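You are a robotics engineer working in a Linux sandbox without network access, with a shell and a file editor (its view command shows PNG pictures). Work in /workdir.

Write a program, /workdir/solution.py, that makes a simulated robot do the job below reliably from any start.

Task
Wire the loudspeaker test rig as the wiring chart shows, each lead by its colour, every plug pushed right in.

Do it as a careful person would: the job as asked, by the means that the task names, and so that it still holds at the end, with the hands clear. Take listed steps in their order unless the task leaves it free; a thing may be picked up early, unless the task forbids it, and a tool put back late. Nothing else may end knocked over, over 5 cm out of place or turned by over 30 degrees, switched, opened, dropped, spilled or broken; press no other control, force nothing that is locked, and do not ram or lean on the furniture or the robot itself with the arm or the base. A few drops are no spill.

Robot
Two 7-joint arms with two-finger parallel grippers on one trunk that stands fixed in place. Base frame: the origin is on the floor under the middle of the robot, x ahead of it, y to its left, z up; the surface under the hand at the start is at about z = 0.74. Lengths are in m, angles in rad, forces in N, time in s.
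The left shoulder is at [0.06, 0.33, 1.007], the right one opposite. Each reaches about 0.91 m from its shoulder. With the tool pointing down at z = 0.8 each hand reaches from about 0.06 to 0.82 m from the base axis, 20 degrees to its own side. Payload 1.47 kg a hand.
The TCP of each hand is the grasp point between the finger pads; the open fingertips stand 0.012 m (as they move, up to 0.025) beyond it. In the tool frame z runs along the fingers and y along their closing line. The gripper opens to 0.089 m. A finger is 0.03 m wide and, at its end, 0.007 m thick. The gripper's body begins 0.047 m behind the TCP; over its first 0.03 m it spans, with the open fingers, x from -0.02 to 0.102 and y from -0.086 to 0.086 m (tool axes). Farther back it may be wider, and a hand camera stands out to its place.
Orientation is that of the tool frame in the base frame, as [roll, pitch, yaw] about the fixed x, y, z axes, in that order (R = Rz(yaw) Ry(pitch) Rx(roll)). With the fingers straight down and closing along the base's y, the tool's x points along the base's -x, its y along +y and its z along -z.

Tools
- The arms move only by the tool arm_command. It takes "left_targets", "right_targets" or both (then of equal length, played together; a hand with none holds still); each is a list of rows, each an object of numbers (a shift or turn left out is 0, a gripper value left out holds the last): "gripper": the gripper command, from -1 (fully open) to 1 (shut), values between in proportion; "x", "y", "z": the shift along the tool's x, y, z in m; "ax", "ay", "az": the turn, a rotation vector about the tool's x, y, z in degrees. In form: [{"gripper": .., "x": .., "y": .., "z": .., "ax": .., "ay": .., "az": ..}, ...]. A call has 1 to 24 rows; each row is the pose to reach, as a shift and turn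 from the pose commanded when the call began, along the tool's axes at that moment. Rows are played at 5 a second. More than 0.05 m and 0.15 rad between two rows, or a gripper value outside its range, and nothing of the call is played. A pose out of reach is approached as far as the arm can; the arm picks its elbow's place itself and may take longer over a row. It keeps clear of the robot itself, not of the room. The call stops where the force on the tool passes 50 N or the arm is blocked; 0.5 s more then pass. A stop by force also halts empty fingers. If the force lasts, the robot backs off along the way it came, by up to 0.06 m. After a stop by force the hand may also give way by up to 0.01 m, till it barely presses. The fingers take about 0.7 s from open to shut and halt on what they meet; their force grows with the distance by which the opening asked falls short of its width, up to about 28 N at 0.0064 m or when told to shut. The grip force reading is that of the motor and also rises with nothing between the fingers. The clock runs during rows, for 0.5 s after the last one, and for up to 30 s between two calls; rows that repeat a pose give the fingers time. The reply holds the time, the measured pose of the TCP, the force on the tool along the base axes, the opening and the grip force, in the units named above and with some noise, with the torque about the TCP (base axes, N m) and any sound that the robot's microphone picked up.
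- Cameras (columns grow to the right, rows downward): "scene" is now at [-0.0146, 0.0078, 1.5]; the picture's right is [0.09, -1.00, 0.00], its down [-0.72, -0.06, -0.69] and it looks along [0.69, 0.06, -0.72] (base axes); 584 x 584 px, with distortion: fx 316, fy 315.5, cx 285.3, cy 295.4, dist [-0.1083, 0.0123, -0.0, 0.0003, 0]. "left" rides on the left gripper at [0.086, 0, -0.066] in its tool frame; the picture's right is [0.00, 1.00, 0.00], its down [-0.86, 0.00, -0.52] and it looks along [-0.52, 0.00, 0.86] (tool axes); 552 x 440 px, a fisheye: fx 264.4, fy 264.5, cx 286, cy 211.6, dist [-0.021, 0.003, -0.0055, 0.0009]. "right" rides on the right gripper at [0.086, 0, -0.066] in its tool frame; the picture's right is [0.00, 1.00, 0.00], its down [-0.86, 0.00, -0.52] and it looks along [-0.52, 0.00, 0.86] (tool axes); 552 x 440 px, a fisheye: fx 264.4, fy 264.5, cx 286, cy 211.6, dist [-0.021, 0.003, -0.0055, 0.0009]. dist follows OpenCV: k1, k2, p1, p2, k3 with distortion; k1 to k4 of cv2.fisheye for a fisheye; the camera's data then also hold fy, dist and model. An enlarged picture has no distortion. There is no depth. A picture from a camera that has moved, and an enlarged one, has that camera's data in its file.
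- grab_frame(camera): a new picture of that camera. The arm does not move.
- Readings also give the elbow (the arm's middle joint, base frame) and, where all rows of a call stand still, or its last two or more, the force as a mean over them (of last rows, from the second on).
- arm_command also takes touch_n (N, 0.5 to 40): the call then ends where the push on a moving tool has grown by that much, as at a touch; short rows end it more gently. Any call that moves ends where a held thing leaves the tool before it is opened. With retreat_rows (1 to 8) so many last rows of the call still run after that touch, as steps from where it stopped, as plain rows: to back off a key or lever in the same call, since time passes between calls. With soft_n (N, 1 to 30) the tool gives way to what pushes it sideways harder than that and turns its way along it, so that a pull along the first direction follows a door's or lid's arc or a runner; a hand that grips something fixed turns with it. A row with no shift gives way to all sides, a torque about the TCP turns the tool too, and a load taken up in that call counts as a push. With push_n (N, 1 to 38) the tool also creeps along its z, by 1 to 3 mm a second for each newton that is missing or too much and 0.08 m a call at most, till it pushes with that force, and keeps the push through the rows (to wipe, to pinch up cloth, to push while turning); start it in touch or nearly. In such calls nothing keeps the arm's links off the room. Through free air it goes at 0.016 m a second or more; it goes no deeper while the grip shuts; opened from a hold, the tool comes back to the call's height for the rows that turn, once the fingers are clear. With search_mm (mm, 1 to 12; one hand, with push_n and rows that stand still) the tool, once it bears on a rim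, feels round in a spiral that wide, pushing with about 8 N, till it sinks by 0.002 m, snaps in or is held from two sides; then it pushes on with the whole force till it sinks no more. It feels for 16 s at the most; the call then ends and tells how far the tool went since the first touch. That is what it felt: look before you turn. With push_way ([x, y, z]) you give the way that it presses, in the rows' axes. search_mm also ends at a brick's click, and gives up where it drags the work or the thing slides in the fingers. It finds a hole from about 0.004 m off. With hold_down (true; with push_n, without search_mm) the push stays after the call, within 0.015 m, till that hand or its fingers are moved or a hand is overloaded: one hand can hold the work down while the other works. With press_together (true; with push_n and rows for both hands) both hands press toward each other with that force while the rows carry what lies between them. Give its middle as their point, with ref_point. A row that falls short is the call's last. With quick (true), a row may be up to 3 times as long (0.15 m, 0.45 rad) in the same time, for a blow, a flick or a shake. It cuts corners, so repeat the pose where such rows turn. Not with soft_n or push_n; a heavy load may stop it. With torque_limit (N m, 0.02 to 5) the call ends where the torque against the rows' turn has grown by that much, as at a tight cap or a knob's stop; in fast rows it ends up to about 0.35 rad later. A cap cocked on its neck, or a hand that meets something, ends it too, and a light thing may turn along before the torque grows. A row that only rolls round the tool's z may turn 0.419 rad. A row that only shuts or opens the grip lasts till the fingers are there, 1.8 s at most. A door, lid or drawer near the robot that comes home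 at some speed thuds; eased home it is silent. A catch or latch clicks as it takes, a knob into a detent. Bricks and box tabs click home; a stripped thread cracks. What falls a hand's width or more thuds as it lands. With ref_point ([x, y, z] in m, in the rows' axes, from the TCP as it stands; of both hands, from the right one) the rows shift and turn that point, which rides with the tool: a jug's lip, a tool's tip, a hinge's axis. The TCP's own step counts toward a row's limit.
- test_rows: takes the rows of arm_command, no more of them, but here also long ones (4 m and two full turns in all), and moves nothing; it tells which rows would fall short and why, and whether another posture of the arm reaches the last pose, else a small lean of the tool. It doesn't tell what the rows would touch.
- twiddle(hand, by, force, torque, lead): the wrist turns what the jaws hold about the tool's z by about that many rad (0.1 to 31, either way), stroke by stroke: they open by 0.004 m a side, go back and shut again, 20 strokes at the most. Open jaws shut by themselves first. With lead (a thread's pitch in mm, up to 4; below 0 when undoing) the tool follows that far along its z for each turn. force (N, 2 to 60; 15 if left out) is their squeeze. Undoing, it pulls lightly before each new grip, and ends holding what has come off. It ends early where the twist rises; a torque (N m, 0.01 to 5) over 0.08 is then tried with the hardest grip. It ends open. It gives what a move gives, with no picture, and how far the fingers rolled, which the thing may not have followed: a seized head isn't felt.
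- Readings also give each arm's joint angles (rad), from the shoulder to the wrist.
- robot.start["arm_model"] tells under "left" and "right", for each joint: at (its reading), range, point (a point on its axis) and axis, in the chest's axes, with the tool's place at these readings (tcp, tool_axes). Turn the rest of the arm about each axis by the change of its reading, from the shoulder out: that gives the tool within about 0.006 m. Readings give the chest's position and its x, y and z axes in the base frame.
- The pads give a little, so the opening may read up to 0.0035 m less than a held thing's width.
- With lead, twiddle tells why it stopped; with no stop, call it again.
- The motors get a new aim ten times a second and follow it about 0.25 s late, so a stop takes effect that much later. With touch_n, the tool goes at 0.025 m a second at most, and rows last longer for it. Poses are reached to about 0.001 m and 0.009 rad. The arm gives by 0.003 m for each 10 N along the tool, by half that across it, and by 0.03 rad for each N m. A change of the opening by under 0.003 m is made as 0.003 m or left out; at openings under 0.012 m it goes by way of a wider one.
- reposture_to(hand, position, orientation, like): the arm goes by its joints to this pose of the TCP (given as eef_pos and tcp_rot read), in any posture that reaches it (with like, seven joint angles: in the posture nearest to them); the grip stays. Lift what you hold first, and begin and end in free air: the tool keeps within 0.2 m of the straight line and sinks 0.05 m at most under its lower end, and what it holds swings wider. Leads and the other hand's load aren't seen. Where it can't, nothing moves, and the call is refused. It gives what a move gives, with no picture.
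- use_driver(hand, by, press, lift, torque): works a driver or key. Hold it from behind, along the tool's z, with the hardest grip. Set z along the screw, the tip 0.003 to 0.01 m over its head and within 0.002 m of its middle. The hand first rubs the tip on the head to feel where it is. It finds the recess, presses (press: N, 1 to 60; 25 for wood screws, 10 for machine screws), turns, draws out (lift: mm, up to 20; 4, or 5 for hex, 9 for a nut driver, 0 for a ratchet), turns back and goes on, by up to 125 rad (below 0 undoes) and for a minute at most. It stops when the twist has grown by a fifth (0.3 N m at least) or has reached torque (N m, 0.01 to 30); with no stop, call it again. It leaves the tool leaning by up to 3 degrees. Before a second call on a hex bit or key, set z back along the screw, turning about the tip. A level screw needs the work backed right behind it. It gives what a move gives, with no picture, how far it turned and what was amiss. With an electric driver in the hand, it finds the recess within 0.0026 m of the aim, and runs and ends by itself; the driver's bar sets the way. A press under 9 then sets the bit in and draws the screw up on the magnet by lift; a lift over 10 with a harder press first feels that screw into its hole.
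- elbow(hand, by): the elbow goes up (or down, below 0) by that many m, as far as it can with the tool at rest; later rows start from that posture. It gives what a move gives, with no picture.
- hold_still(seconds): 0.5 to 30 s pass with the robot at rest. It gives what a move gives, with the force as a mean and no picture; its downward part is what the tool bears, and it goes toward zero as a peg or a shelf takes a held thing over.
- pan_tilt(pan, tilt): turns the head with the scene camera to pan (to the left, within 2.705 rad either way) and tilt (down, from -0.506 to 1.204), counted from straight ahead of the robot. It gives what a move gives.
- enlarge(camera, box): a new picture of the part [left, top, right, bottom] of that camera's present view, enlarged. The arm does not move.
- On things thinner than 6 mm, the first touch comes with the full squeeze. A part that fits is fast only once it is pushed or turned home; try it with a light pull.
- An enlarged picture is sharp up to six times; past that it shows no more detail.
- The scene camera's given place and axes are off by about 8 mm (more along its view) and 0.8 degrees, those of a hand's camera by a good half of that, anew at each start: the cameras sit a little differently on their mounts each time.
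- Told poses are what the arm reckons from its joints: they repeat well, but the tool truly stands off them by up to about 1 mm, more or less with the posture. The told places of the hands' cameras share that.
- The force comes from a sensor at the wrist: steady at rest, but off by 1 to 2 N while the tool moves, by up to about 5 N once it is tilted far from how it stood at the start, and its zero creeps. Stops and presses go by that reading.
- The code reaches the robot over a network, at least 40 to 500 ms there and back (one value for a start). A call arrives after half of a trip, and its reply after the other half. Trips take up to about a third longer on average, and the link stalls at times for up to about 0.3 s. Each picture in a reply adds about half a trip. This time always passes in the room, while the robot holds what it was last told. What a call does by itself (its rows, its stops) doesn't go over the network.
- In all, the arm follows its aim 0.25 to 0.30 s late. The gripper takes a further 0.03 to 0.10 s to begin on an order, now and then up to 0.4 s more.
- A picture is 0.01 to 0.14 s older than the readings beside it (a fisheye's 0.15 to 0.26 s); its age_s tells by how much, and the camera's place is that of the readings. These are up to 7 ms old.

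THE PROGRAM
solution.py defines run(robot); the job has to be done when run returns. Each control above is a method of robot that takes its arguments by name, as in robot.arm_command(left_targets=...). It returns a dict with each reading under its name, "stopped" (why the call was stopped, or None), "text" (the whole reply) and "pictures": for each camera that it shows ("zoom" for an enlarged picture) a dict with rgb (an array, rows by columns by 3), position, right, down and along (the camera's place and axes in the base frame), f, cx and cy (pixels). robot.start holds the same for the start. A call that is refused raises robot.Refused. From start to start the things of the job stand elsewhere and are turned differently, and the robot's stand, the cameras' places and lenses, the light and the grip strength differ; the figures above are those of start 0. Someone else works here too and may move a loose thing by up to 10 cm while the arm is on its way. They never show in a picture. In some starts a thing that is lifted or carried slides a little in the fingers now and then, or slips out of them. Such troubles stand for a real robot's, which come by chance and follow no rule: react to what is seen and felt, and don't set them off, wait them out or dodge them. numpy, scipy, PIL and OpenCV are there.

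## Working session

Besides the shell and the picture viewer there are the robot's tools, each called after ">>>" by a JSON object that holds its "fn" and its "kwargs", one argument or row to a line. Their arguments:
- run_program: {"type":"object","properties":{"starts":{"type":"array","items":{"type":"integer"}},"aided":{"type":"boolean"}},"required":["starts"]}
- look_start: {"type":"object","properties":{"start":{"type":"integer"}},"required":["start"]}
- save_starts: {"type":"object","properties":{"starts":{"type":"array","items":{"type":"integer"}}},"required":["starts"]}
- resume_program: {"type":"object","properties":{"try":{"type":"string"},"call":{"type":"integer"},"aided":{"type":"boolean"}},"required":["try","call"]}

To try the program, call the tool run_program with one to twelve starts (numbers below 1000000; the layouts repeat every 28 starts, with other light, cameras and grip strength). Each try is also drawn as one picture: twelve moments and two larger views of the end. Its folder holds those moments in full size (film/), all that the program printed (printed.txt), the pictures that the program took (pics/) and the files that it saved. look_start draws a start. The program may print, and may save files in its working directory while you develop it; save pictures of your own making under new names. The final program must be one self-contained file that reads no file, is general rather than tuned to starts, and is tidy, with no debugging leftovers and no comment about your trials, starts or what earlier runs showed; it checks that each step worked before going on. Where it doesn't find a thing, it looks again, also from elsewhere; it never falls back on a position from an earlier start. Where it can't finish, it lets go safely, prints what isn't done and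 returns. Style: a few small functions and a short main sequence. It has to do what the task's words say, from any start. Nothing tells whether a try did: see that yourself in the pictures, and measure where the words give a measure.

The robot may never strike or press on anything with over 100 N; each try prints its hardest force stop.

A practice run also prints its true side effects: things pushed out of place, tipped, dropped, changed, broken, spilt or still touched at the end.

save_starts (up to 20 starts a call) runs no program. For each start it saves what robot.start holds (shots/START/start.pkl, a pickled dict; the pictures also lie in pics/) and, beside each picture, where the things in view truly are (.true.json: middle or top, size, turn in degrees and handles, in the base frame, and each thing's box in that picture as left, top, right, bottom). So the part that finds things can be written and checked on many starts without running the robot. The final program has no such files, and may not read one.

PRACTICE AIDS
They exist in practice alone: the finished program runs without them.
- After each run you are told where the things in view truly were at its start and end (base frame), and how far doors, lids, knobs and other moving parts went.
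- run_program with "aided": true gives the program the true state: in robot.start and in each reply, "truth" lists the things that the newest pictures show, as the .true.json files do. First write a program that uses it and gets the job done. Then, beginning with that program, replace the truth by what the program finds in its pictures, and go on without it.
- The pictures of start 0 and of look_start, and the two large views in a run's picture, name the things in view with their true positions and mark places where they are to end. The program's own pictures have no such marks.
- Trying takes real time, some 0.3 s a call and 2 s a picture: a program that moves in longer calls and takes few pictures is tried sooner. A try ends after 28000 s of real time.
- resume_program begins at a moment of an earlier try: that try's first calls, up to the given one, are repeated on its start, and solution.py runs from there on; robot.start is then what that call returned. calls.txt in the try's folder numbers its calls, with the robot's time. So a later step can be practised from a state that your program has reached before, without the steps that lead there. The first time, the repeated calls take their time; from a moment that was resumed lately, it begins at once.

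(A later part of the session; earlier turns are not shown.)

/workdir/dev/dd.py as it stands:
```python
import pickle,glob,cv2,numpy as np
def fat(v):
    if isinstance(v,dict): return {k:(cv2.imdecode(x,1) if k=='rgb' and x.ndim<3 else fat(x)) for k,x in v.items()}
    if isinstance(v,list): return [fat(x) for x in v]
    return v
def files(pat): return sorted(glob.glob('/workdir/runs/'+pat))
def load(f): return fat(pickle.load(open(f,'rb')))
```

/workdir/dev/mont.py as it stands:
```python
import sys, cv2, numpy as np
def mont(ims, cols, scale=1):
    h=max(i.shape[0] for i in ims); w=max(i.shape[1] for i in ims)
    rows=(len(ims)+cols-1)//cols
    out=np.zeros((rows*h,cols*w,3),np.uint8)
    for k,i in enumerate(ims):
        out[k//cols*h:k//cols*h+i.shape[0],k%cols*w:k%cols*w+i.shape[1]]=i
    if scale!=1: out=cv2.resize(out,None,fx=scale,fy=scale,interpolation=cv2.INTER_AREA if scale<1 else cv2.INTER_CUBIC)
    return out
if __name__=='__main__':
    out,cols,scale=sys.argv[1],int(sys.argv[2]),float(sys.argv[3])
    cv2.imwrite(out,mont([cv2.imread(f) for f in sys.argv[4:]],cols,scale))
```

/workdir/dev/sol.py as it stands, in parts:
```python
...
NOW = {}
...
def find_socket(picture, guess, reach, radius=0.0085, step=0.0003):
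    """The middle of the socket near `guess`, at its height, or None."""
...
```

```bash
cd /workdir/dev; python3 sum.py '020_start58'; python3 sum.py '020_start78'; python3 sum.py '020_start56' | cut -c1-200
```

```text
== 020_start58

#27 green [67 99] s1 tow [-160 140 80]>[265 149] L0.71 h-178 d1 H-30 | a0.79 l12.8 r0.95 e3.3/10.4F SHT-0.7/35.6 S0.6/0.73 T0.0
#67 green [243 110] s5 tow [0 0 100] L0.67 h6 d1 H-15 | a0.79 l12.4 r0.97 e3.5/9.7F SHF6.5/1.2 #96 TROUBLE the green plug is not right in its socket
#111 white [1 117] s0 tow [-120 40 80]>[242 130] L0.64 h-178 d2 H-30 | a0.76 l12.6 r0.93 e0.9/8.8F SHT-0.6/33.2 S-0.6/0.68 T0.0
#160 white [228 128] s2 tow [0 0 100] L0.68 h17 d2 H-15 | a0.72 l12.6 r0.86 e3.6/8.7F SHT-0.7/36.5 S0.0/0.49 T0.0
#213 yellow [21 207] s3 tow [-80 0 80]>[314 207] L0.66 h-180 d-1 H-15 | a0.77 l12.6 r0.91 e1.2/10.1F SHT-0.6/33.4 S-1.0/0.67 T0.0
#263 yellow [285 203] s9 tow [0 0 100] L0.67 h56 d0 H15 DOWN1.6 DOWN2.6 DOWN2.9 #277 NOTE something lay in the way beside the yellow plug 0.0191 #278 TROUBLE something lay in the way beside the yellow plug pull clear left 0.0119 [-15. 15. 0.] [-0
#305 yellow [271 219] s9 tow [0 0 100] L0.69 h57 d1 H15 | a0.76 l13.3 r0.9 e3.6/10.4F SHT-0.7/32.8 S-0.2/0.75 T0.0
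#359 red [59 173] s8 tow [0 140 140]>[363 202] L0.71 h179 d0 H0 | a0.85 l12.2 r0.46 e3.3/28.6F SHT-0.4/32.9 S-0.2/0.55 T0.0
#418 red [357 211] s11 tow [0 0 100] L0.7 h119 d-2 H15 DOWN4.4 DOWN4.1 DOWN4.3 #433 NOTE something lay in the way beside the red plug 0.0209 #434 TROUBLE something lay in the way beside the red plug pull clear left 0.0139 [-15. 0. 0.] [-0.
#461 red [343 211] s11 tow [0 0 100] L0.63 h124 d0 H15 | a0.79 l12.0 r0.8 e1.7/18.8F R9 SHT-1.2/33.2 S-0.6/0.64 T0.0
#531 blue [59 241] s7>[440 224] L0.69 h-180 d0 H0 | a0.86 l12.1 r0.72 e6.1/20.2F SHT-0.6/32.3 S0.0/0.78 T0.0
#589 blue [418 217] s10 tow [0 0 100] L0.72 h97 d0 H15 | a0.76 l12.0 r0.74 e2.4/19.5F SHT-0.8/34. S-1.4/0.5 T0.0
#654 purple [429 279] s6 roll-009>[107 224] L0.63 h-1 d0 H15 DOWN1.1 | a0.79 l13.8 r0.68 e2.2/8.6F SHF0.9/32.6 S4.6/0.71 T SHT-0.9/33.7 S0.0/0.54 T
#722 purple [112 225] s4 tow [0 0 100] L0.66 h101 d0 H-15 | a0.79 l12.8 r0.91 e2.2/8.2F SHT-0.4/34.3 S-0.8/0.6 T #772 TROUBLE no loose plug was found #785 TROUBLE no loose plug was found #798 TROUBLE no loose plug was found #811 TROUBLE no loose plug was found #824 TROUBLE no loose plug was found #837 TROUBLE no loose plug was found #850 TROUBLE no loose plug was found #863 TROUBLE no loose plug was found #876 TROUBLE no loose plug was found #876 END [0, 1, 2, 3, 4, 6, 7, 8, 9, 10, 11]
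== 020_start78

#27 white [-39 114] s0 tow [-118 17 0]>[241 133] L0.68 h-175 d2 H-30 | a0.73 l12.5 r0.96 e1.1/8.4F SHT-2.5/35.9 S-1.0/0.54 T0.0
#77 white [239 134] s2 tow [0 0 100] L0.68 h12 d1 H-15 | a0.7 l12.7 r0.84 e1.6/13.4T SHF-2.1/35.3 S-1.2/0.72 T0.0
#119 yellow [-13 205] s3 tow [-80 40 80]>[278 213] L0.71 h180 d0 H-15 | a0.77 l12.9 r0.8 e2.0/7.8F SHF8.7/1.8 #146 TROUBLE the yellow plug is not right in its socket
#160 blue [43 237] s7>[434 228] L0.67 h180 d0 H0 | a0.85 l12.4 r0.88 e2.3/19.8F SHT-1.6/33.8 S-0.2/0.77 T0.0
#219 blue [413 219] s10 tow [0 0 100] L0.66 h87 d3 H15 | a0.73 l12.5 r0.82 #241 {'stopped': 'stopped in row 2 (left hand): the force on the tool passed its limit at 50 N (the r e4.3/13.3F SHT-2.4/32.6 S-1.2/0.44 T0.0
#281 purple [19 267] s4 tow [-40 0 0]>[328 223] L0.65 h180 d0 H-15 | a0.77 l12.8 r0.84 e2.5/13.0T SHF-2.1/36.9 S-0.6/0.54 T
#334 purple [344 230] s6 tow [0 0 100] L0.62 h68 d0 H0 | a0.79 l13.3 r0.94 e3.0/14.3T SHF1.2/1.8 #364 TROUBLE the purple plug is not right in its socket
#378 red [69 181] s8 tow [80 140 200]>[384 228] L0.69 h179 d0 H0 | a0.83 l12.5 r0.82 e1.7/28.5T SHF-1.9/35.1 S-0.4/0.78 T0.0
#438 red [327 165] s11 tow [0 0 100] L0.67 h40 d0 H15 | a0.77 l12.7 r0.88 e0.9/17.1F SHT-1.7/33.3 S-0.4/0.56 T0.0
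#503 yellow [302 162] s9 tow [0 0 100]>[238 139] L0.69 h108 d15 H15 | a0.74 l13.5 r0.87 e0.6/12.3T SHF0.0/1.3 #532 TROUBLE the yellow plug is not right in its socket
#546 green [471 92] s5 tow [-39 48 200]>[182 97] L0.57 h-3 d-1 H15 | a0.79 l13.3 r0.94 e-0.6/8.2F SHT-1.8/33.8 S-1.6/0.58 T0.0 #600 TROUBLE no plug lay within reach #603 {'stopped': 'stopped in row 3 (left hand): the force on the tool passed its limit at 64 N (the r #620 TROUBLE no plug lay within reach #623 {'stopped': 'stopped in row 3 (left hand): the force on the tool passed its limit at 50 N (the r #640 TROUBLE no plug lay within reach #643 {'stopped': 'stopped in row 3 (left hand): the force on the tool passed its limit at 61 N (the r #660 TROUBLE no plug lay within reach #663 {'stopped': 'stopped in row 3 (left hand): the force on the tool passed its limit at 57 N (the r #680 TROUBLE no plug lay within reach #701 TROUBLE no plug lay within reach #704 {'stopped': 'stopped in row 3 (left hand): the force on the tool passed its limit at 72 N (the r #721 TROUBLE no plug lay within reach pull clear left 0.0028 [-60. 90. 0.] [-0 #728 {'stopped': 'stopped in row 9 (left hand): the force on the tool passed its limit at 61 N (the r #728(near 0.0 dq 0.26) #730 {'stopped': 'stopped in row 6 (left hand): the arm was blocked; the commanded pose is now the me #731 {'stopped': 'stopped in row 5 (left hand): the arm was blocked; the commanded pose is now the me #732 {'stopped': 'stopped in row 3 (left hand): the force on the tool passed its limit at 65 N (the r #732(near 0.1 dq 0.31) #732 TROUBLE the left arm has no clear way back #732 END [0, 2, 4, 5, 7, 8, 10, 11] #733 {'stopped': 'stopped in row 4 (left hand): the force on the tool passed its limit at 61 N (the r #733(near 0.0 dq 1.39) #734o {'stopped': 'stopped (left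 hand): the force on the tool passed its limit at 61 N (the readings 
== 020_start56

#26 green [61 111] s1 tow [-80 80 140]>[279 124] L0.6 h180 d0 H60 | a0.8 l12.3 r0.86 e2.3/9.8F SHT-0.4/39.4 S0.4/0.55 T0.0
#68 green [301 141] s5 REV tow [0 0 100] L0.61 h32 d0 H195 | a0.72 l11.4 r0.95 e5.7/11.6F SHT-0.5/35.6 S0.0/0.57 T0.0
#112 white [47 149] s0 tow [-120 80 0]>[241 132] L0.61 h179 d-2 H60 | a0.75 l12.3 r0.88 e2.0/9.3F SHT-0.1/36.5 S0.2/0.55 T0.0
#154 white [275 139] s2 REV tow [0 0 100] L0.67 h32 d1 H210 | a0.69 l11.2 r0.7 e4.8/12.4F SHT-0.3/35.4 S-0.2/0.72 T0.0
#196 yellow [19 209] s3 tow [-80 40 80]>[307 213] L0.63 h180 d-2 H30 DOWN1.3 | a0.78 l12.0 r0.81 e2.3/14.1T SHF0.2/33. S0.4/0.6 T0.0
#236 yellow [300 216] s9 roll-006 tow [0 0 100] L0.64 h67 d0 H45 DOWN4.0 DOWN4.4 DOWN9.8 #250 NOTE something lay in the way beside the yellow plug 0.0187 #251 TROUBLE something lay in the way beside t
#269 yellow [338 176] s9 tow [0 0 100] L0.69 h75 d9 H45 | a0.74 l13.0 r0.68 e2.0/9.6F SHT0.0/32.9 S0.6/0.77 T0.0
#314 blue [97 245] s7 tow [-120 0 140]>[308 256] L0.61 h183 d-1 H30 DOWN1.1 | a0.83 l11.6 r0.91 e3.4/29.6T SHF0.2/32.5 #355(near 1.2 dq 0.01) S0.4/0.72 T0.0
#362 blue [303 243] s10 REV tow [0 0 100] L0.66 h118 d-2 H180 | a0.71 l11.4 r0.93 e3.2/29.7T R9 SHF-0.2/32.8 S0.4/0.65 T0.0
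#421 red [51 179] s8 REV tow [-40 40 0]>[411 183] L0.66 h181 d-1 H195 | a0.73 l11.4 r0.61 e6.1/19.6F SHT0.1/33.3 S0.2/0.61 T0.0
#471 red [453 167] s11 REV tow [0 0 100] L0.61 h2 d-1 H180 | a0.77 l11.3 r0.61 e3.2/19.7F R9 SHT-0.3/34. S0.2/0.54 T0.0
#528 purple [-39 318] s4 roll003 tow [78 -16 0]>[325 225] L0.57 h174 d0 H30 | a0.78 l13.0 r0.71 e1.9/8.8F SHT-0.1/33.1 S0.8/0.66 T
#569 purple [385 221] s6 roll012 tow [0 0 100] L0.65 h58 d0 H30 DOWN1.6 | a0.8 l11.7 r0.9 e1.6/8.3F SHT-0.5/36. S0.6/0.62 T #609 END [0, 1, 2, 3, 4, 5, 6, 7, 8, 9, 10, 11]
```

```bash
cd /workdir/runs; grep -E "^\[\S+ #(8[6-9]|9[0-6]) " 020_start58/log.txt | cut -c1-170; echo; grep -E "^\[\S+ #(13[89]|14[0-6]|35[7-9]|36[0-4]|52[6-9]|53[0-2]) " 020_start78/log.txt | cut -c1-170; echo; grep -h "relief\|shoulder" 020_start{56,61,68,74}/log.txt | awk '{print $4,$5,$6}' | grep relief | sort | uniq -c | sort -k3,4 | awk '{printf "%s:%s:%s  ",$1,$3,$4}'
```

```text
[157.5 #86 c39]    press 6.7 [0.4 1.8 6.4] None
[158.5 #87 c39]    press 4.4 [1.7 0.1 6. ] None
[159.6 #88 c39]    press 3.0 [-1.5  2.8 10.6] None
[160.6 #89 c39]    press 2.3 [-0.9  1.1 13.8] None
[160.6 #89 c39]   enter touch 3.5 depth 9.7 False [-0.9  1.1 13.8]
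[161.7 #90 c39]    eased [ 2.5 -2.8  2.2]
[165.0 #92 c39]    move left 3 off [-0.6  1.9 -1.1] q [-0.04  0.72  0.21  1.82  1.24  1.35 -2.5 ] elbow [0.29 0.33 1.19] unforeseen 0.01 near 0.0
[166.1 #93 c39]    relief 3 0.0043 [0.7 0.6 1.2]
[166.1 #93 c39]   shoulder False 0.0043 6.5 [0.7 0.6 1.2]
[166.1 #93 c39]    eased [0.7 0.6 1.2]
[168.6 #95 c39]    move left 4 off [ 0.2  0.4 -0.7] q [-0.11  0.75  0.18  1.77  1.18  1.43 -2.5 ] elbow [0.3  0.35 1.19] unforeseen 0.01 near 0.1
[171.8 #96 c39]    move left 13 off [ 0.5 -0.   0.6] q [ 0.37  0.22 -0.01  1.62  0.    1.3  -1.21] elbow [0.17 0.29 1.28] unforeseen 0.03 near 0.0
[171.8 #96 c39] TROUBLE the green plug is not right in its socket
[171.8 #96 c39]   plan 0.0 0 of 1  {}

[278.2 #138 c51]    press 5.2 [-0.2 -0.1 11. ] None
[279.6 #139 c51]    press 4.2 [-1.2  1.3 15.1] None
[279.6 #139 c51]   enter touch 2.0 depth 7.8 False [-1.2  1.3 15.1]
[281.0 #140 c51]    eased [ 3.1 -2.5  1.9]
[284.4 #142 c51]    move left 3 off [-1.1  1.5 -0.7] q [ 0.19  0.52  0.1   2.15  1.45  1.31 -2.65] elbow [0.25 0.29 1.24] unforeseen 0.01 near 0.0
[285.7 #143 c51]    relief 3 0.0036 [2.  1.5 1.8]
[285.7 #143 c51]   shoulder False 0.0036 8.7 [2.  1.5 1.8]
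[285.7 #143 c51]    eased [2.  1.5 1.8]
[288.8 #145 c51]    move left 4 off [ 0.4  0.2 -0.6] q [ 0.12  0.53  0.06  2.14  1.37  1.38 -2.66] elbow [0.25 0.3  1.23] unforeseen 0.01 near 0.1
[292.5 #146 c51]    move left 13 off [ 0.5 -0.  -0. ] q [ 0.43  0.22  0.04  1.62 -0.01  1.3  -1.11] elbow [0.16 0.28 1.28] unforeseen 0.02 near 0.0
[292.5 #146 c51] TROUBLE the yellow plug is not right in its socket
[292.5 #146 c51]   plan 0.01 0 of 1  {}
[633.1 #357 c89]    press -2.3 [-0.3 -0.1  9.9] snap
[633.1 #357 c89]   enter touch 3.0 depth 14.3 True [-0.3 -0.1  9.9]
[634.5 #358 c89]    eased [ 1.1 -1.   4.1]
[637.9 #360 c89]    move left 3 off [-1.2  2.2 -2.4] q [ 0.16  0.68  0.12  1.9   1.61  1.18 -2.56] elbow [0.28 0.29 1.2 ] unforeseen 0.01 near 0.0
[639.5 #361 c89]    relief 3 0.0036 [1.3 1.9 1.8]
[639.5 #361 c89]   shoulder False 0.0036 1.2 [1.3 1.9 1.8]
[639.5 #361 c89]    eased [1.3 1.9 1.8]
[642.6 #363 c89]    move left 4 off [0.4 0.1 0.6] q [ 0.08  0.65  0.08  1.94  1.54  1.26 -2.56] elbow [0.28 0.31 1.21] unforeseen 0.01 near 0.1
[646.0 #364 c89]    move left 12 off [-0.2 -0.7 -0.1] q [ 0.56  0.22 -0.11  1.62  0.02  1.3  -1.12] elbow [0.16 0.27 1.28] unforeseen 0.03 near 0.0
[646.0 #364 c89] TROUBLE the purple plug is not right in its socket
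[646.0 #364 c89]   plan 0.01 0 of 1  {}
[903.8 #526 c116]    eased [ 3.8 -1.8  4.1]
[907.1 #528 c116]    move left 3 off [-1.9  2.5 -5.1] q [ 0.15  0.87  0.15  1.56  1.74  0.97 -2.44] elbow [0.31 0.28 1.16] unforeseen 0.01 near 0.0
[908.6 #529 c116]    relief 3 0.0036 [0.7 2.1 1.3]
[908.6 #529 c116]   shoulder False 0.0036 0.0 [0.7 2.1 1.3]
[908.6 #529 c116]    eased [0.7 2.1 1.3]
[911.8 #531 c116]    move left 4 off [-0.  -0.1  0.4] q [ 0.07  0.8   0.14  1.67  1.71  1.05 -2.47] elbow [0.3  0.3  1.17] unforeseen 0.01 near 0.1
[915.3 #532 c116]    move left 13 off [0.1 0.6 0.2] q [ 0.69  0.23 -0.26  1.61  0.06  1.3  -1.15] elbow [0.16 0.27 1.28] unforeseen 0.04 near 0.0
[915.3 #532 c116] TROUBLE the yellow plug is not right in its socket
[915.3 #532 c116]   plan 0.01 0 of 1  {}

3:3:0.0064  7:3:0.0068  4:3:0.0071  8:3:0.0072  11:3:0.0075  9:3:0.0076  1:3:0.0116  2:3:0.012  2:3:0.0136  1:3:0.0137  1:3:0.014  2:9:0.0056  2:9:0.006  1:9:0.0061  1:9:0.0064  1:9:0.0065  
```

```bash
cd /workdir/runs; grep -E "^\[\S+ #(23[7-9]|24[0-6]) " 020_start78/log.txt | cut -c1-370; echo; grep -E "^\[\S+ #(59[0-9]|60[0-5]) " 020_start78/log.txt | cut -c1-370; sed -n 1,3p 020_start78/calls.txt | cut -c1-200
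```

```text
[444.6 #237 c73]    press 21.2 [-0.8  0.6  0.3] None
[446.0 #238 c73]    press 20.0 [-1.9  1.4  3. ] None
[447.4 #239 c73]    press 19.3 [-2.1  0.9  5.6] None
[448.7 #240 c73]    press 18.0 [-2.7  1.1  6.9] None
[450.0 #241 c73]    ! arm_command {'stopped': 'stopped in row 2 (left hand): the force on the tool passed its limit at 50 N (the readings', 'stopped in row 2 (left hand)': 'the force on the tool passed its limit at 50 N (the readings are from after the stop); the'}
[450.0 #241 c73]   enter touch 4.3 depth 13.3 False [-2.5  5.4  0.4]
[450.0 #241 c73]    eased [-2.5  5.4  0.4]
[453.5 #243 c73]    move left 3 off [-1.1 -4.3  2.2] q [ 0.18  0.93  0.11  1.39  1.7   0.99 -2.33] elbow [0.32 0.27 1.14] unforeseen 0.01 near 0.0
[454.8 #244 c73]    relief 3 0.006 [ 0.6  0.3 -0.1]
[456.1 #245 c73]    press 27.2 [0.5 0.5 3.3] None
[457.5 #246 c73]    press 23.8 [0.3 0.5 5.4] None

[1005.4 #590 c125]   found green 0.77 [159.  77.] 180
[1005.4 #590 c127]   plan 0.04 0 of 1  {}
[1011.0 #591 c127]    move left 5 off [ 0.6 -0.8 -0.5] q [ 0.34 -0.11  0.13  2.09  0.44  1.01 -1.31] elbow [0.08 0.32 1.3 ] unforeseen 0.0 near 0.0
[1014.8 #595 c127]    move left 5 off [ 0.2  1.9 -0.3] q [ 0.35  0.22  0.13  1.62 -0.03  1.3  -1.08] elbow [0.17 0.28 1.28] unforeseen 0.01 near 0.0
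[1014.8 #595 c128]   found yellow 0.57 [385.   3.] 169
[1014.8 #595 c129]   plan 0.02 0 of 1  {}
[1018.4 #596 c129]    move left 5 off [-0.4 -1.   0.8] q [ 0.2   0.47  0.18  1.35  0.31  1.2  -1.31] elbow [0.23 0.29 1.25] unforeseen 0.01 near 0.0
[1022.2 #600 c129]    move left 5 off [-0.3 -0.  -0.2] q [ 0.35  0.22  0.13  1.62 -0.03  1.3  -1.08] elbow [0.17 0.28 1.28] unforeseen 0.01 near 0.0
[1022.2 #600 c130]   jobs [(14.0, 'g', 159, 1, -0.12, ''), (15.0, 'g', 159, 1, -0.12, ''), (16.0, 'g', 159, 1, -0.12, ''), (41.6, 'y', 385, 3, 0.0, ''), (41.6, 'y', 385, 9, 0.0, ''), (42.6, 'y', 385, 3, 0.0, ''), (42.6, 'y', 385, 9, 0.0, ''), (43.6, 'y', 385, 3, 0.0, ''), (43.6, 'y', 385, 9, 0.0, '')]
[1022.2 #600 c131] TROUBLE no plug lay within reach
[1022.2 #600 c131]   plan 0.01 0 of 1  {}
[1022.2 #600 c131]   plan 1.23 0 of 84  {11: 0.2}
[1027.5 #601 c131]    move left 9 off [ 0.2 -0.3  0.5] q [ 0.44  0.13  0.1   1.74 -0.01  1.28  0.01] elbow [0.14 0.29 1.29] unforeseen 0.01 near 0.0
[1029.9 #602 c131]    move left 7 off [ 0.   1.1 -0.5] q [0.36 0.32 0.11 2.06 0.43 0.88 0.14] elbow [0.19 0.28 1.27] unforeseen 0.01 near 0.0
[1031.5 #603 c131]    ! arm_command {'stopped': 'stopped in row 3 (left hand): the force on the tool passed its limit at 64 N (the readings', 'stopped in row 3 (left hand)': 'the force on the tool passed its limit at 64 N (the readings are from after the stop); the'}
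[1031.5 #603 c131]    move left 3 off [ 0.1 -8.5 25.4] q [0.38 0.37 0.1  2.07 0.49 0.82 0.05] elbow [0.2  0.27 1.26] unforeseen 0.05 near 0.0
[1033.2 #604 c131]   plan 0.01 0 of 4  {}
[1035.5 #605 c131]    move left 7 off [ 0.7 -0.3 -0.3] q [0.36 0.11 0.09 1.79 0.38 1.32 0.28] elbow [0.14 0.3  1.29] unforeseen 0.01 near 0.0
[1035.5 #605 c131]   plan 0.01 0 of 1  {}
1 8.1 s arm_command
2 9.5 s arm_command
3 14.8 s reposture_to
```

```bash
cd /workdir/dev; cat t_job.py | head -30; cat cam.py | head -12; cd ../runs; for r in 019_start3{7,9} 019_start50 020_start{58,78,61}; do echo $r; grep -B1 -h "relief 3" $r/log.txt | grep -v '^--' | sed -E 's/.*off (\[[^]]*\]).*/\1/; s/.*relief 3 //' | paste - - | tr -s ' ' | awk '{printf "%s | ", $0}'; echo; done
```

```text
from t_plan import *
import json,sol
sol.log=lambda *a:None
if __name__=='__main__':
 for n in eval(sys.argv[1]):
    f=Fake(n); rig=rig_of(n); L,Rr=Arm(f,'left'),Arm(f,'right')
    arm=Rr if n in(0,18) else L
    go_home(arm,rig); print('start',n,rig.origin)
    kind=KINDS['green']
    for name,u,h in(('near',0.0,np.pi),('far',0.42,0)):
      plug=Plug(rig.at([u,0.17,-0.04]),level(np.array(rig.heading+h)))
      for s in (0,2,5,8,11):
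        row=[]
        for hd in np.radians([-45,-30,-15,0,15,30,45,60]):
            c,k,p=plan(arm,rig,[wiring_way(rig,kind,plug,s,hd,b) for b in (-.5,.3)])
            row.append('%4.1f/%-2d%s'%(c,NOW['worst'].argmax(),'ab'[k]) if k is not None else '   -    ')
        print(name.ljust(4),'%2d'%s,' '.join(row))
import numpy as np, cv2, pickle, json
def project(p, P):
    P=np.asarray(P,float)
    d=P-np.asarray(p['position'])
    x=d@np.asarray(p['right']); y=d@np.asarray(p['down']); z=d@np.asarray(p['along'])
    m=p.get('model'); k=p.get('dist')
    if m=='fisheye':
        r=np.hypot(x,y)+1e-12; th=np.arctan2(r,z); t2=th*th
        td=th*(1+t2*(k[0]+t2*(k[1]+t2*(k[2]+t2*k[3]))))
        u,v=x/r*td,y/r*td
    else:
        z=np.maximum(z,1e-6)
019_start37
[ 0.3 -0.6 0.3]	0.0068 [ 0.5 0. -0.1] | [-0. 0.2 -0.7]	0.0071 [ 0.4 -1. 1.5] | [ 0.1 -0.3 0.1]	0.0071 [-0.5 0.4 0.9] | [-0.2 0.4 -0.8]	0.0071 [-0.1 0.1 0.1] | [-0.6 -0.6 -0.2]	0.0071 [ 0. -0.4 0.2] | [-0.7 -0.7 0.2]	0.0068 [ 1.5 -0.3 1.4] | [-0.2 -0.1 -0.4]	0.0071 [ 0.5 -0.1 0.3] | [-0.4 -0.5 -0.7]	0.0068 [ 0.3 -0.2 3.1] | [ 0.1 -0.7 0.3]	0.0068 [-0.1 0. 0. ] | [0.2 0.3 0.1]	0.0068 [-0.5 -0.2 -0.2] | [ 0.1 -0.4 0.1]	0.0071 [ 1.2 -0.3 0.4] | [-0.3 0.7 0.1]	0.0071 [ 0. 0.5 -0.1] | 
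019_start39
[-0.4 0.3 0. ]	0.0068 [-0.3 -0.3 0.6] | [ 0. 0.2 -0.7]	0.0068 [ 0.4 -0.1 0. ] | [-0.4 -0.2 -0.5]	0.0068 [0. 0. 0.] | [-0.4 0.6 -0. ]	0.0068 [ 0.1 -0.1 0.1] | [-0.4 0.5 -0.5]	0.0068 [ 0.9 -0.6 0.5] | [ 0.5 0.3 -0.1]	0.0072 [-0.1 -0.1 0.1] | [ 0.2 -0.1 0. ]	0.0068 [ 0.3 -0.1 0. ] | [0.5 0.9 0.4]	0.0068 [ 0.3 -0.2 -0.1] | [-0.3 0.5 -0. ]	0.0068 [ 0.7 -0.2 0.4] | [0.3 0.5 0. ]	0.0068 [ 0.3 -0.2 0. ] | [-0.2 -0.2 -0.9]	0.0068 [ 0.8 -0.4 0.3] | [-0.7 -0.3 0.7]	0.0068 [ 0. -0.1 0.2] | 
019_start50
[-0. 0.1 -0.2]	0.0067 [ 0.4 -0.7 1.1] | [-0.1 0.3 -0.6]	0.0067 [-0.7 -0.4 0.1] | [-0.2 0. -0. ]	0.0067 [ 0.6 -0.2 0.1] | [ 0.1 0.3 -0.2]	0.0067 [-0.4 -0.2 0.1] | [-0.2 -0.6 0.3]	0.0071 [ 0.8 0.2 -0.2] | [ 0.2 0. -0.3]	0.0067 [ 0.5 -0.2 -0.3] | [-0.3 0.4 0.1]	0.0067 [ 0.3 -0.1 -0.2] | [ 0.2 -0.8 0.3]	0.0067 [ 0.4 -0.3 0.3] | [ 0.2 -0.4 0.2]	0.0067 [0.6 0. 0.1] | [-0.4 0.2 -0.4]	0.0067 [-0.1 -0.2 0.1] | [ 0.9 -0.4 0. ]	0.0076 [-0.2 0.1 0.1] | [ 0.3 0.7 -0.1]	0.0067 [-0.1 0.2 -0.2] | [0.1 0.3 0.1]	0.0071 [ 0.2 -0.2 0.1] | 
020_start58
[ 0.1 -0.3 -0.3]	0.0072 [ 0.2 -0.5 -0.1] | [-0.6 1.9 -1.1]	0.0043 [0.7 0.6 1.2] | [0.1 1. 1.4]	0.0067 [-0.1 0.1 0. ] | [-0.5 -0.1 0.3]	0.0072 [-0.3 0. 0. ] | [-1.5 1.1 0.2]	0.0072 [ 0.5 -0.3 0.2] | [-1.6 1.1 -3. ]	0.0075 [1.4 0.3 2.4] | [-1.3 1.6 -1.5]	0.0075 [ 1.8 -0.1 -0.2] | [-1.1 0.9 -4.1]	0.0136 [0. 0. 0.3] | [-0.5 0.1 0. ]	0.0072 [ 0.5 -0.2 -0.1] | [-1.1 1.1 -3.1]	0.0075 [ 1.3 -0.7 2.6] | [-0.3 0.2 0.5]	0.0067 [-0.5 -0.7 -0.2] | [-0.2 0.1 0.2]	0.0067 [-0.7 -0.3 0.1] | [-0.9 1.8 -1.3]	0.0072 [ 0.5 -0.4 0.1] | 
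020_start78
[-0.3 0.7 -0.1]	0.0068 [ 0. -0.3 0.6] | [-1. 1.1 0.1]	0.0068 [ 0.3 -0.1 0. ] | [-1.1 1.5 -0.7]	0.0036 [2. 1.5 1.8] | [-2.1 1.7 -2. ]	0.0076 [ 2.9 -0.7 0. ] | [-1.1 -4.3 2.2]	0.006 [ 0.6 0.3 -0.1] | [-0.3 0.2 -0.2]	0.0068 [ 0.4 -0.1 0.5] | [-1.2 2.2 -2.4]	0.0036 [1.3 1.9 1.8] | [-1.6 0.9 -2.8]	0.0076 [1.1 0. 0. ] | [-2. -0.8 -6.2]	0.0076 [ 0.1 -0.5 2.7] | [-1.9 2.5 -5.1]	0.0036 [0.7 2.1 1.3] | [-1.9 0.9 -2. ]	0.0068 [1.1 0.4 0.1] | 
020_start61
[-0.3 0.1 -0.3]	0.0064 [ 0.9 -1. 0.9] | [0.5 0.3 0.4]	0.0072 [-0.2 -0.2 -0.2] | [-0.1 1.5 0.5]	0.0064 [ 1.3 -0.7 0.1] | [-0. -0.2 -0. ]	0.0068 [-0.3 -0.1 0.1] | [-1. 1.7 -3.8]	0.012 [-0.7 0.4 0. ] | [-1.1 0.5 -0.1]	0.0064 [-0.8 -0.9 -0.1] | [-1.5 1.1 -4.1]	0.0075 [ 1.3 -0.6 0.7] | [-0.2 0.3 -2.4]	0.0075 [0.6 0. 0.6] | [-1.8 0.7 -4.2]	0.0075 [2.5 0.6 0.5] | [-0.6 1.6 -2.4]	0.0072 [ 0. 0. -0.1] | [0.4 0.6 0.3]	0.0068 [ 0. -0.2 0.3] | [-0.8 1.9 -2.7]	0.0075 [0. 0.1 0. ] | 
```

>>> {"fn": "save_starts", "kwargs": {
  "starts": [58,78]
}}

```text
shots/58: start.pkl, pics/000_scene.true.json, pics/000_right.true.json, pics/000_left.true.json
shots/78: start.pkl, pics/000_scene.true.json, pics/000_right.true.json, pics/000_left.true.json
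```

```bash
cd /workdir/dev; grep -A12 "def let_go" old/v19/70_work.py; grep -A22 "def push_home" old/v19/70_work.py;  grep -A12 "def play" old/v19/20_arm.py; grep -A4 "def nudge" old/v19/20_arm.py; cd ../runs;  grep -E "^\[\S+ #(51[6-9]|52[0-9]) " 020_start78/log.txt | cut -c1-170; sed -n 524,529p 020_start78/calls.txt | cut -c1-300; ls 020_start78 | head -5; ls 020_start78/film | head -20
```

```text
def let_go(arm, rest, gap):
    """Ease off the push, then open the fingers."""
    for _ in range(4):
        if np.linalg.norm(arm.read('force') - rest) > 6:
            arm.nudge(0.00042 * (arm.read('force') - rest))
    log('   eased', (arm.read('force') - rest).round(1))  # DEV
    arm.grip(gap)


def insert(arm, rig, job, hold, heading):
    """Push the held plug into its socket as far as it goes easily and let go; gives the place of its front."""
    kind = KINDS[job.colour]
    for _ in range(3):
def push_home(arm, rig, job, front, heading):
    """Take a standing plug by its relief and push firmly on the barrel's end; gives how proud it then stands."""
    kind = KINDS[job.colour]
    hold = nominal_hold(kind)
    hold = Plug(hold.front + (BARREL - 0.003) * hold.axis - [0, 0, 0.005], hold.axis)
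    for lift in np.arange(0.003, kind.pin + 0.005, 0.006):
        arm.move(seat_pose(hold, front + lift * UP, heading), gap=0.021, step=0.015)
        rest = arm.read('force')
        arm.grip(0)
        log('   relief', round(lift * 1000), arm.read('finger_gap'), (arm.read('force') - rest).round(1))  # DEV
        if arm.read('finger_gap') < 0.0095:
            break
        arm.grip(0.021)
    seated, gap = seat_pose(hold, np.r_[front[:2], rig.origin[2]], heading)[2], arm.read('finger_gap')
    snapped = gap > 0.0045 and press(arm, rest, seated - 0.007, 32)
    force, proud = (arm.read('force') - rest)[2], arm.pose[2] - seated
    log('  shoulder', snapped, gap, round(proud * 1000, 1), (arm.read('force') - rest).round(1))  # DEV
    let_go(arm, rest, 0.021)
    return proud if force > 25 else None


def make_fast(arm, rig, job, front, way):
    """Push a plug home until it both feels and looks right in; tells whether it does, or None if it is gone."""
    def play(self, poses, gap=None, **options):
        """Run through these poses, one a row; tells whether the hand was stopped."""
        poses, tool = np.array(poses), self.axes
        steps = np.hstack([(poses[:, :3] - self.pose[:3]) @ tool, np.degrees(turn_of(tool.T @ tool_axes(poses)))])
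        rows = [dict(zip(('x', 'y', 'z', 'ax', 'ay', 'az'), step)) for step in steps.tolist()]
        if gap is not None:
            rows[0]['gripper'] = float(1 - 2 * gap / FULL_GAP)
        self.reading = self.robot.arm_command(**{f'{self.side}_targets': rows}, **options)
        return bool(self.reading['stopped'])

    def move(self, *way, gap=None, step=0.04):
        """Go straight from pose to pose and come to rest."""
        way = joined(self.pose, way)
    def nudge(self, by):
        """Ask for a small shift, whatever the hand is pressed against; tells whether something snapped in."""
        if self.play([shifted(self.pose, by)] * 2):
            raise Trouble(f'the {self.side} hand was stopped')
        return 'snap' in str(self.reading.get('heard'))
[890.2 #516 c116]    sight -4 [0.3 0.6 0.8] [-0.2  0.1 -0.2]
[891.5 #517 c116]    sight -2 [-0.3  0.1 -0.5] [0.5 0.2 0.2]
[892.9 #518 c116]    sight 0 [-0.1  1.   0.4] [-0.6  1.4  0.9]
[894.2 #519 c116]    press 9.6 [-1.3  1.7  3. ] None
[895.6 #520 c116]    press 6.7 [0.6 1.6 3.2] None
[896.9 #521 c116]    press 5.7 [-0.7  1.1  5.4] None
[898.2 #522 c116]    press 4.7 [-0.9  0.8  7.2] None
[899.6 #523 c116]    press 3.9 [-0.3  1.5  9.4] None
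[901.0 #524 c116]    press 1.4 [ 0.8 -0.1  9.1] None
[902.4 #525 c116]    press -0.3 [-1.9  1.5 12.3] snap
[902.4 #525 c116]   enter touch 0.6 depth 12.3 True [-1.9  1.5 12.3]
[903.8 #526 c116]    eased [ 3.8 -1.8  4.1]
[907.1 #528 c116]    move left 3 off [-1.9  2.5 -5.1] q [ 0.15  0.87  0.15  1.56  1.74  0.97 -2.44] elbow [0.31 0.28 1.16] unforeseen 0.01 near 0.0
[908.6 #529 c116]    relief 3 0.0036 [0.7 2.1 1.3]
[908.6 #529 c116]   shoulder False 0.0036 0.0 [0.7 2.1 1.3]
[908.6 #529 c116]    eased [0.7 2.1 1.3]
524 901.0 s arm_command
525 902.4 s arm_command
526 903.8 s arm_command
527 905.5 s arm_command
528 907.1 s arm_command
529 908.6 s arm_command
calls.txt
d001_calib.pkl
d002_chart.pkl
d003_survey.pkl
d004_locate.pkl
00_0s.png
01_45s.png
02_98s.png
03_159s.png
04_225s.png
05_321s.png
06_441s.png
07_605s.png
08_787s.png
09_973s.png
10_1140s.png
11_1269s.png
```

```bash
cd /workdir/dev; ls old; grep -A8 "def let_go" old/v18/70_work.py; grep -B1 -A4 "def grip" old/v18/20_arm.py; cd ../runs; grep -h -A1 "eased" 020_start{58,78,61,68}/log.txt | grep -v '^--' | sed -E 's/^\[[^]]*\] +//; s/ q \[.*//' | paste - - | tr -s ' ' | grep -v relief | head -30
```

```text
v17
v18
v19
v20
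v20a
def let_go(arm, rest, gap):
    arm.nudge(0.0006 * (arm.read('force') - rest))
    arm.grip(gap)


def insert(arm, rig, job, hold, heading):
    """Push the held plug into its socket as far as it goes easily and let go; gives the place of its front."""
    kind = KINDS[job.colour]
    for _ in range(3):

    def grip(self, gap):
        self.play([self.pose], gap)

    def swing(self, pose, posture):
        """Go by the joints to a pose, in the given posture."""
eased [0.1 0.5 2.8]	move left 3 off [ 0.1 -0.3 -0.3]
eased [ 3.1 -4.8 0.2]	move left 4 off [-1.1 2.6 1. ]
eased [ 2.5 -2.8 2.2]	move left 3 off [-0.6 1.9 -1.1]
eased [0.7 0.6 1.2]	move left 4 off [ 0.2 0.4 -0.7]
eased [ 1.8 -3. -2.9]	move left 3 off [0.1 1. 1.4]
eased [ 3.4 -4.9 0.3]	move left 4 off [-1.9 2.1 0.5]
eased [ 2.6 -2.1 -1.1]	move left 3 off [-0.5 -0.1 0.3]
eased [ 1.2 -0.1 2.7]	move left 4 off [ 1.2 -0.5 0.6]
eased [ 3.4 -3.3 -0.7]	move left 3 off [-1.5 1.1 0.2]
eased [ 0.8 -1.2 3.6]	move left 4 off [-0.1 -0. 0.8]
eased [ 3.6 -2.1 3.4]	move left 3 off [-1.6 1.1 -3. ]
eased [ 3. -2.6 4.4]	move left 4 off [-0.9 2.2 -2.2]
eased [ 3.5 -1.9 3.1]	move left 3 off [-1.3 1.6 -1.5]
eased [ 2.6 -2.4 4. ]	move left 4 off [-0.8 2.9 -3. ]
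eased [ 3.1 -1.6 4. ]	move left 3 off [-1.1 0.9 -4.1]
eased [ 1.3 -0.8 4.6]	move left 4 off [-1.4 1.4 -4.4]
eased [ 2.2 -0.9 3.6]	move left 3 off [-0.5 0.1 0. ]
eased [-0.1 -1.2 4.1]	move left 4 off [-0. 2. -2.]
eased [ 1.3 -0.5 4.3]	move left 3 off [-1.1 1.1 -3.1]
eased [ 1.3 -1.5 3.4]	move left 4 off [-0.2 0.3 0.1]
eased [ 2.4 -1.8 3. ]	move left 4 off [-0.3 0.2 0.5]
eased [ 1.4 -1.9 2.6]	move left 4 off [-0.3 -0.4 0.2]
eased [ 2.6 -2.3 4.6]	move left 4 off [-2.6 1.2 -3.9]
eased [ 3.1 -3.2 0.3]	move left 3 off [-0.9 1.8 -1.3]
eased [ 1.4 -1.8 2.9]	move left 4 off [ 0.3 -0.3 0.2]
eased [ 1.5 -4.3 -3.7]	move left 3 off [-0.3 0.7 -0.1]
eased [ 2.6 -3.5 2.7]	move left 4 off [-0.4 1.3 -0.9]
eased [ 2.2 -3.7 -1. ]	move left 3 off [-1. 1.1 0.1]
eased [ 2.5 -2.3 3.9]	move left 4 off [-1.8 1.3 -2.4]
eased [ 3.1 -2.5 1.9]	move left 3 off [-1.1 1.5 -0.7]
```

```bash
cd /workdir/dev; cat t4.py | head -20; cat > t23.py <<'EOF'
from t4 import *
import sol
sol.log=lambda *a:None
out=[]
for f in files('020_*/d*seat.pkl'):
    d=load(f); p=d['pictures'][0]
    r=find_socket(p,d['socket'],0.002,0.0075,0.0002); 
    # neighbours
    out.append((d['colour'][0],round(float(NOW['ring']),2),round(d['height']*1000,1)))
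print(sorted(out,key=lambda x:-x[1])[:25])
EOF
python3 t23.py
```

```text
from dd import *
from sol import *
import cam,time
from mont import mont
def truth(things,col):
    T=[t for t in things if t['name'].startswith(col)]
    if not T: return []
    ends=np.array([t for t in T if 'lead' in t['name']][0]['corners']); out=[]
    for t in T:
        if 'plug' in t['name']:
            c=np.array(t['centre']); e=ends[np.argmin(np.linalg.norm(ends-c,axis=1))]; a=unit(c-e); L=t['size'][2]
            out.append(Plug(c+a*(0.038-L/2),a))
    return out
def cast_of(p,rig):
    g=plane(rig.at([0,0.1,-0.046]),*rig.axes.T[:2],np.arange(0,.4,.005),np.arange(0,.15,.005))
    c=np.median(sample(p['rgb'],project(p,g)).reshape(-1,3),0); return c/c.mean()
def draw(p,col,pl,im):
    pts,nr,parts=outline(KINDS[col],pl.front[None],pl.axis[None],p['position'])
    for u in project(p,pts[0]): cv2.circle(im,tuple(np.rint(u*16).astype(int).tolist()),14,(255,0,255),-1,shift=4)
if __name__=='__main__':
[('r', 0.63, np.float64(0.2)), ('g', 0.42, np.float64(-1.6)), ('g', 0.4, np.float64(0.6)), ('g', 0.4, np.float64(2.0)), ('r', 0.38, np.float64(0.2)), ('g', 0.37, np.float64(0.8)), ('g', 0.36, np.float64(0.8)), ('g', 0.35, np.float64(0.4)), ('b', 0.35, np.float64(0.4)), ('g', 0.34, np.float64(0.0)), ('r', 0.34, np.float64(0.0)), ('p', 0.32, np.float64(0.8)), ('p', 0.32, np.float64(0.0)), ('p', 0.32, np.float64(0.0)), ('g', 0.31, np.float64(-1.2)), ('r', 0.31, np.float64(0.0)), ('b', 0.31, np.float64(-0.2)), ('r', 0.31, np.float64(-0.4)), ('r', 0.29, np.float64(-0.2)), ('r', 0.29, np.float64(-0.4)), ('r', 0.29, np.float64(-1.2)), ('r', 0.29, np.float64(-0.4)), ('b', 0.28, np.float64(1.0)), ('r', 0.28, np.float64(-1.0)), ('b', 0.28, np.float64(-0.2))]
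```

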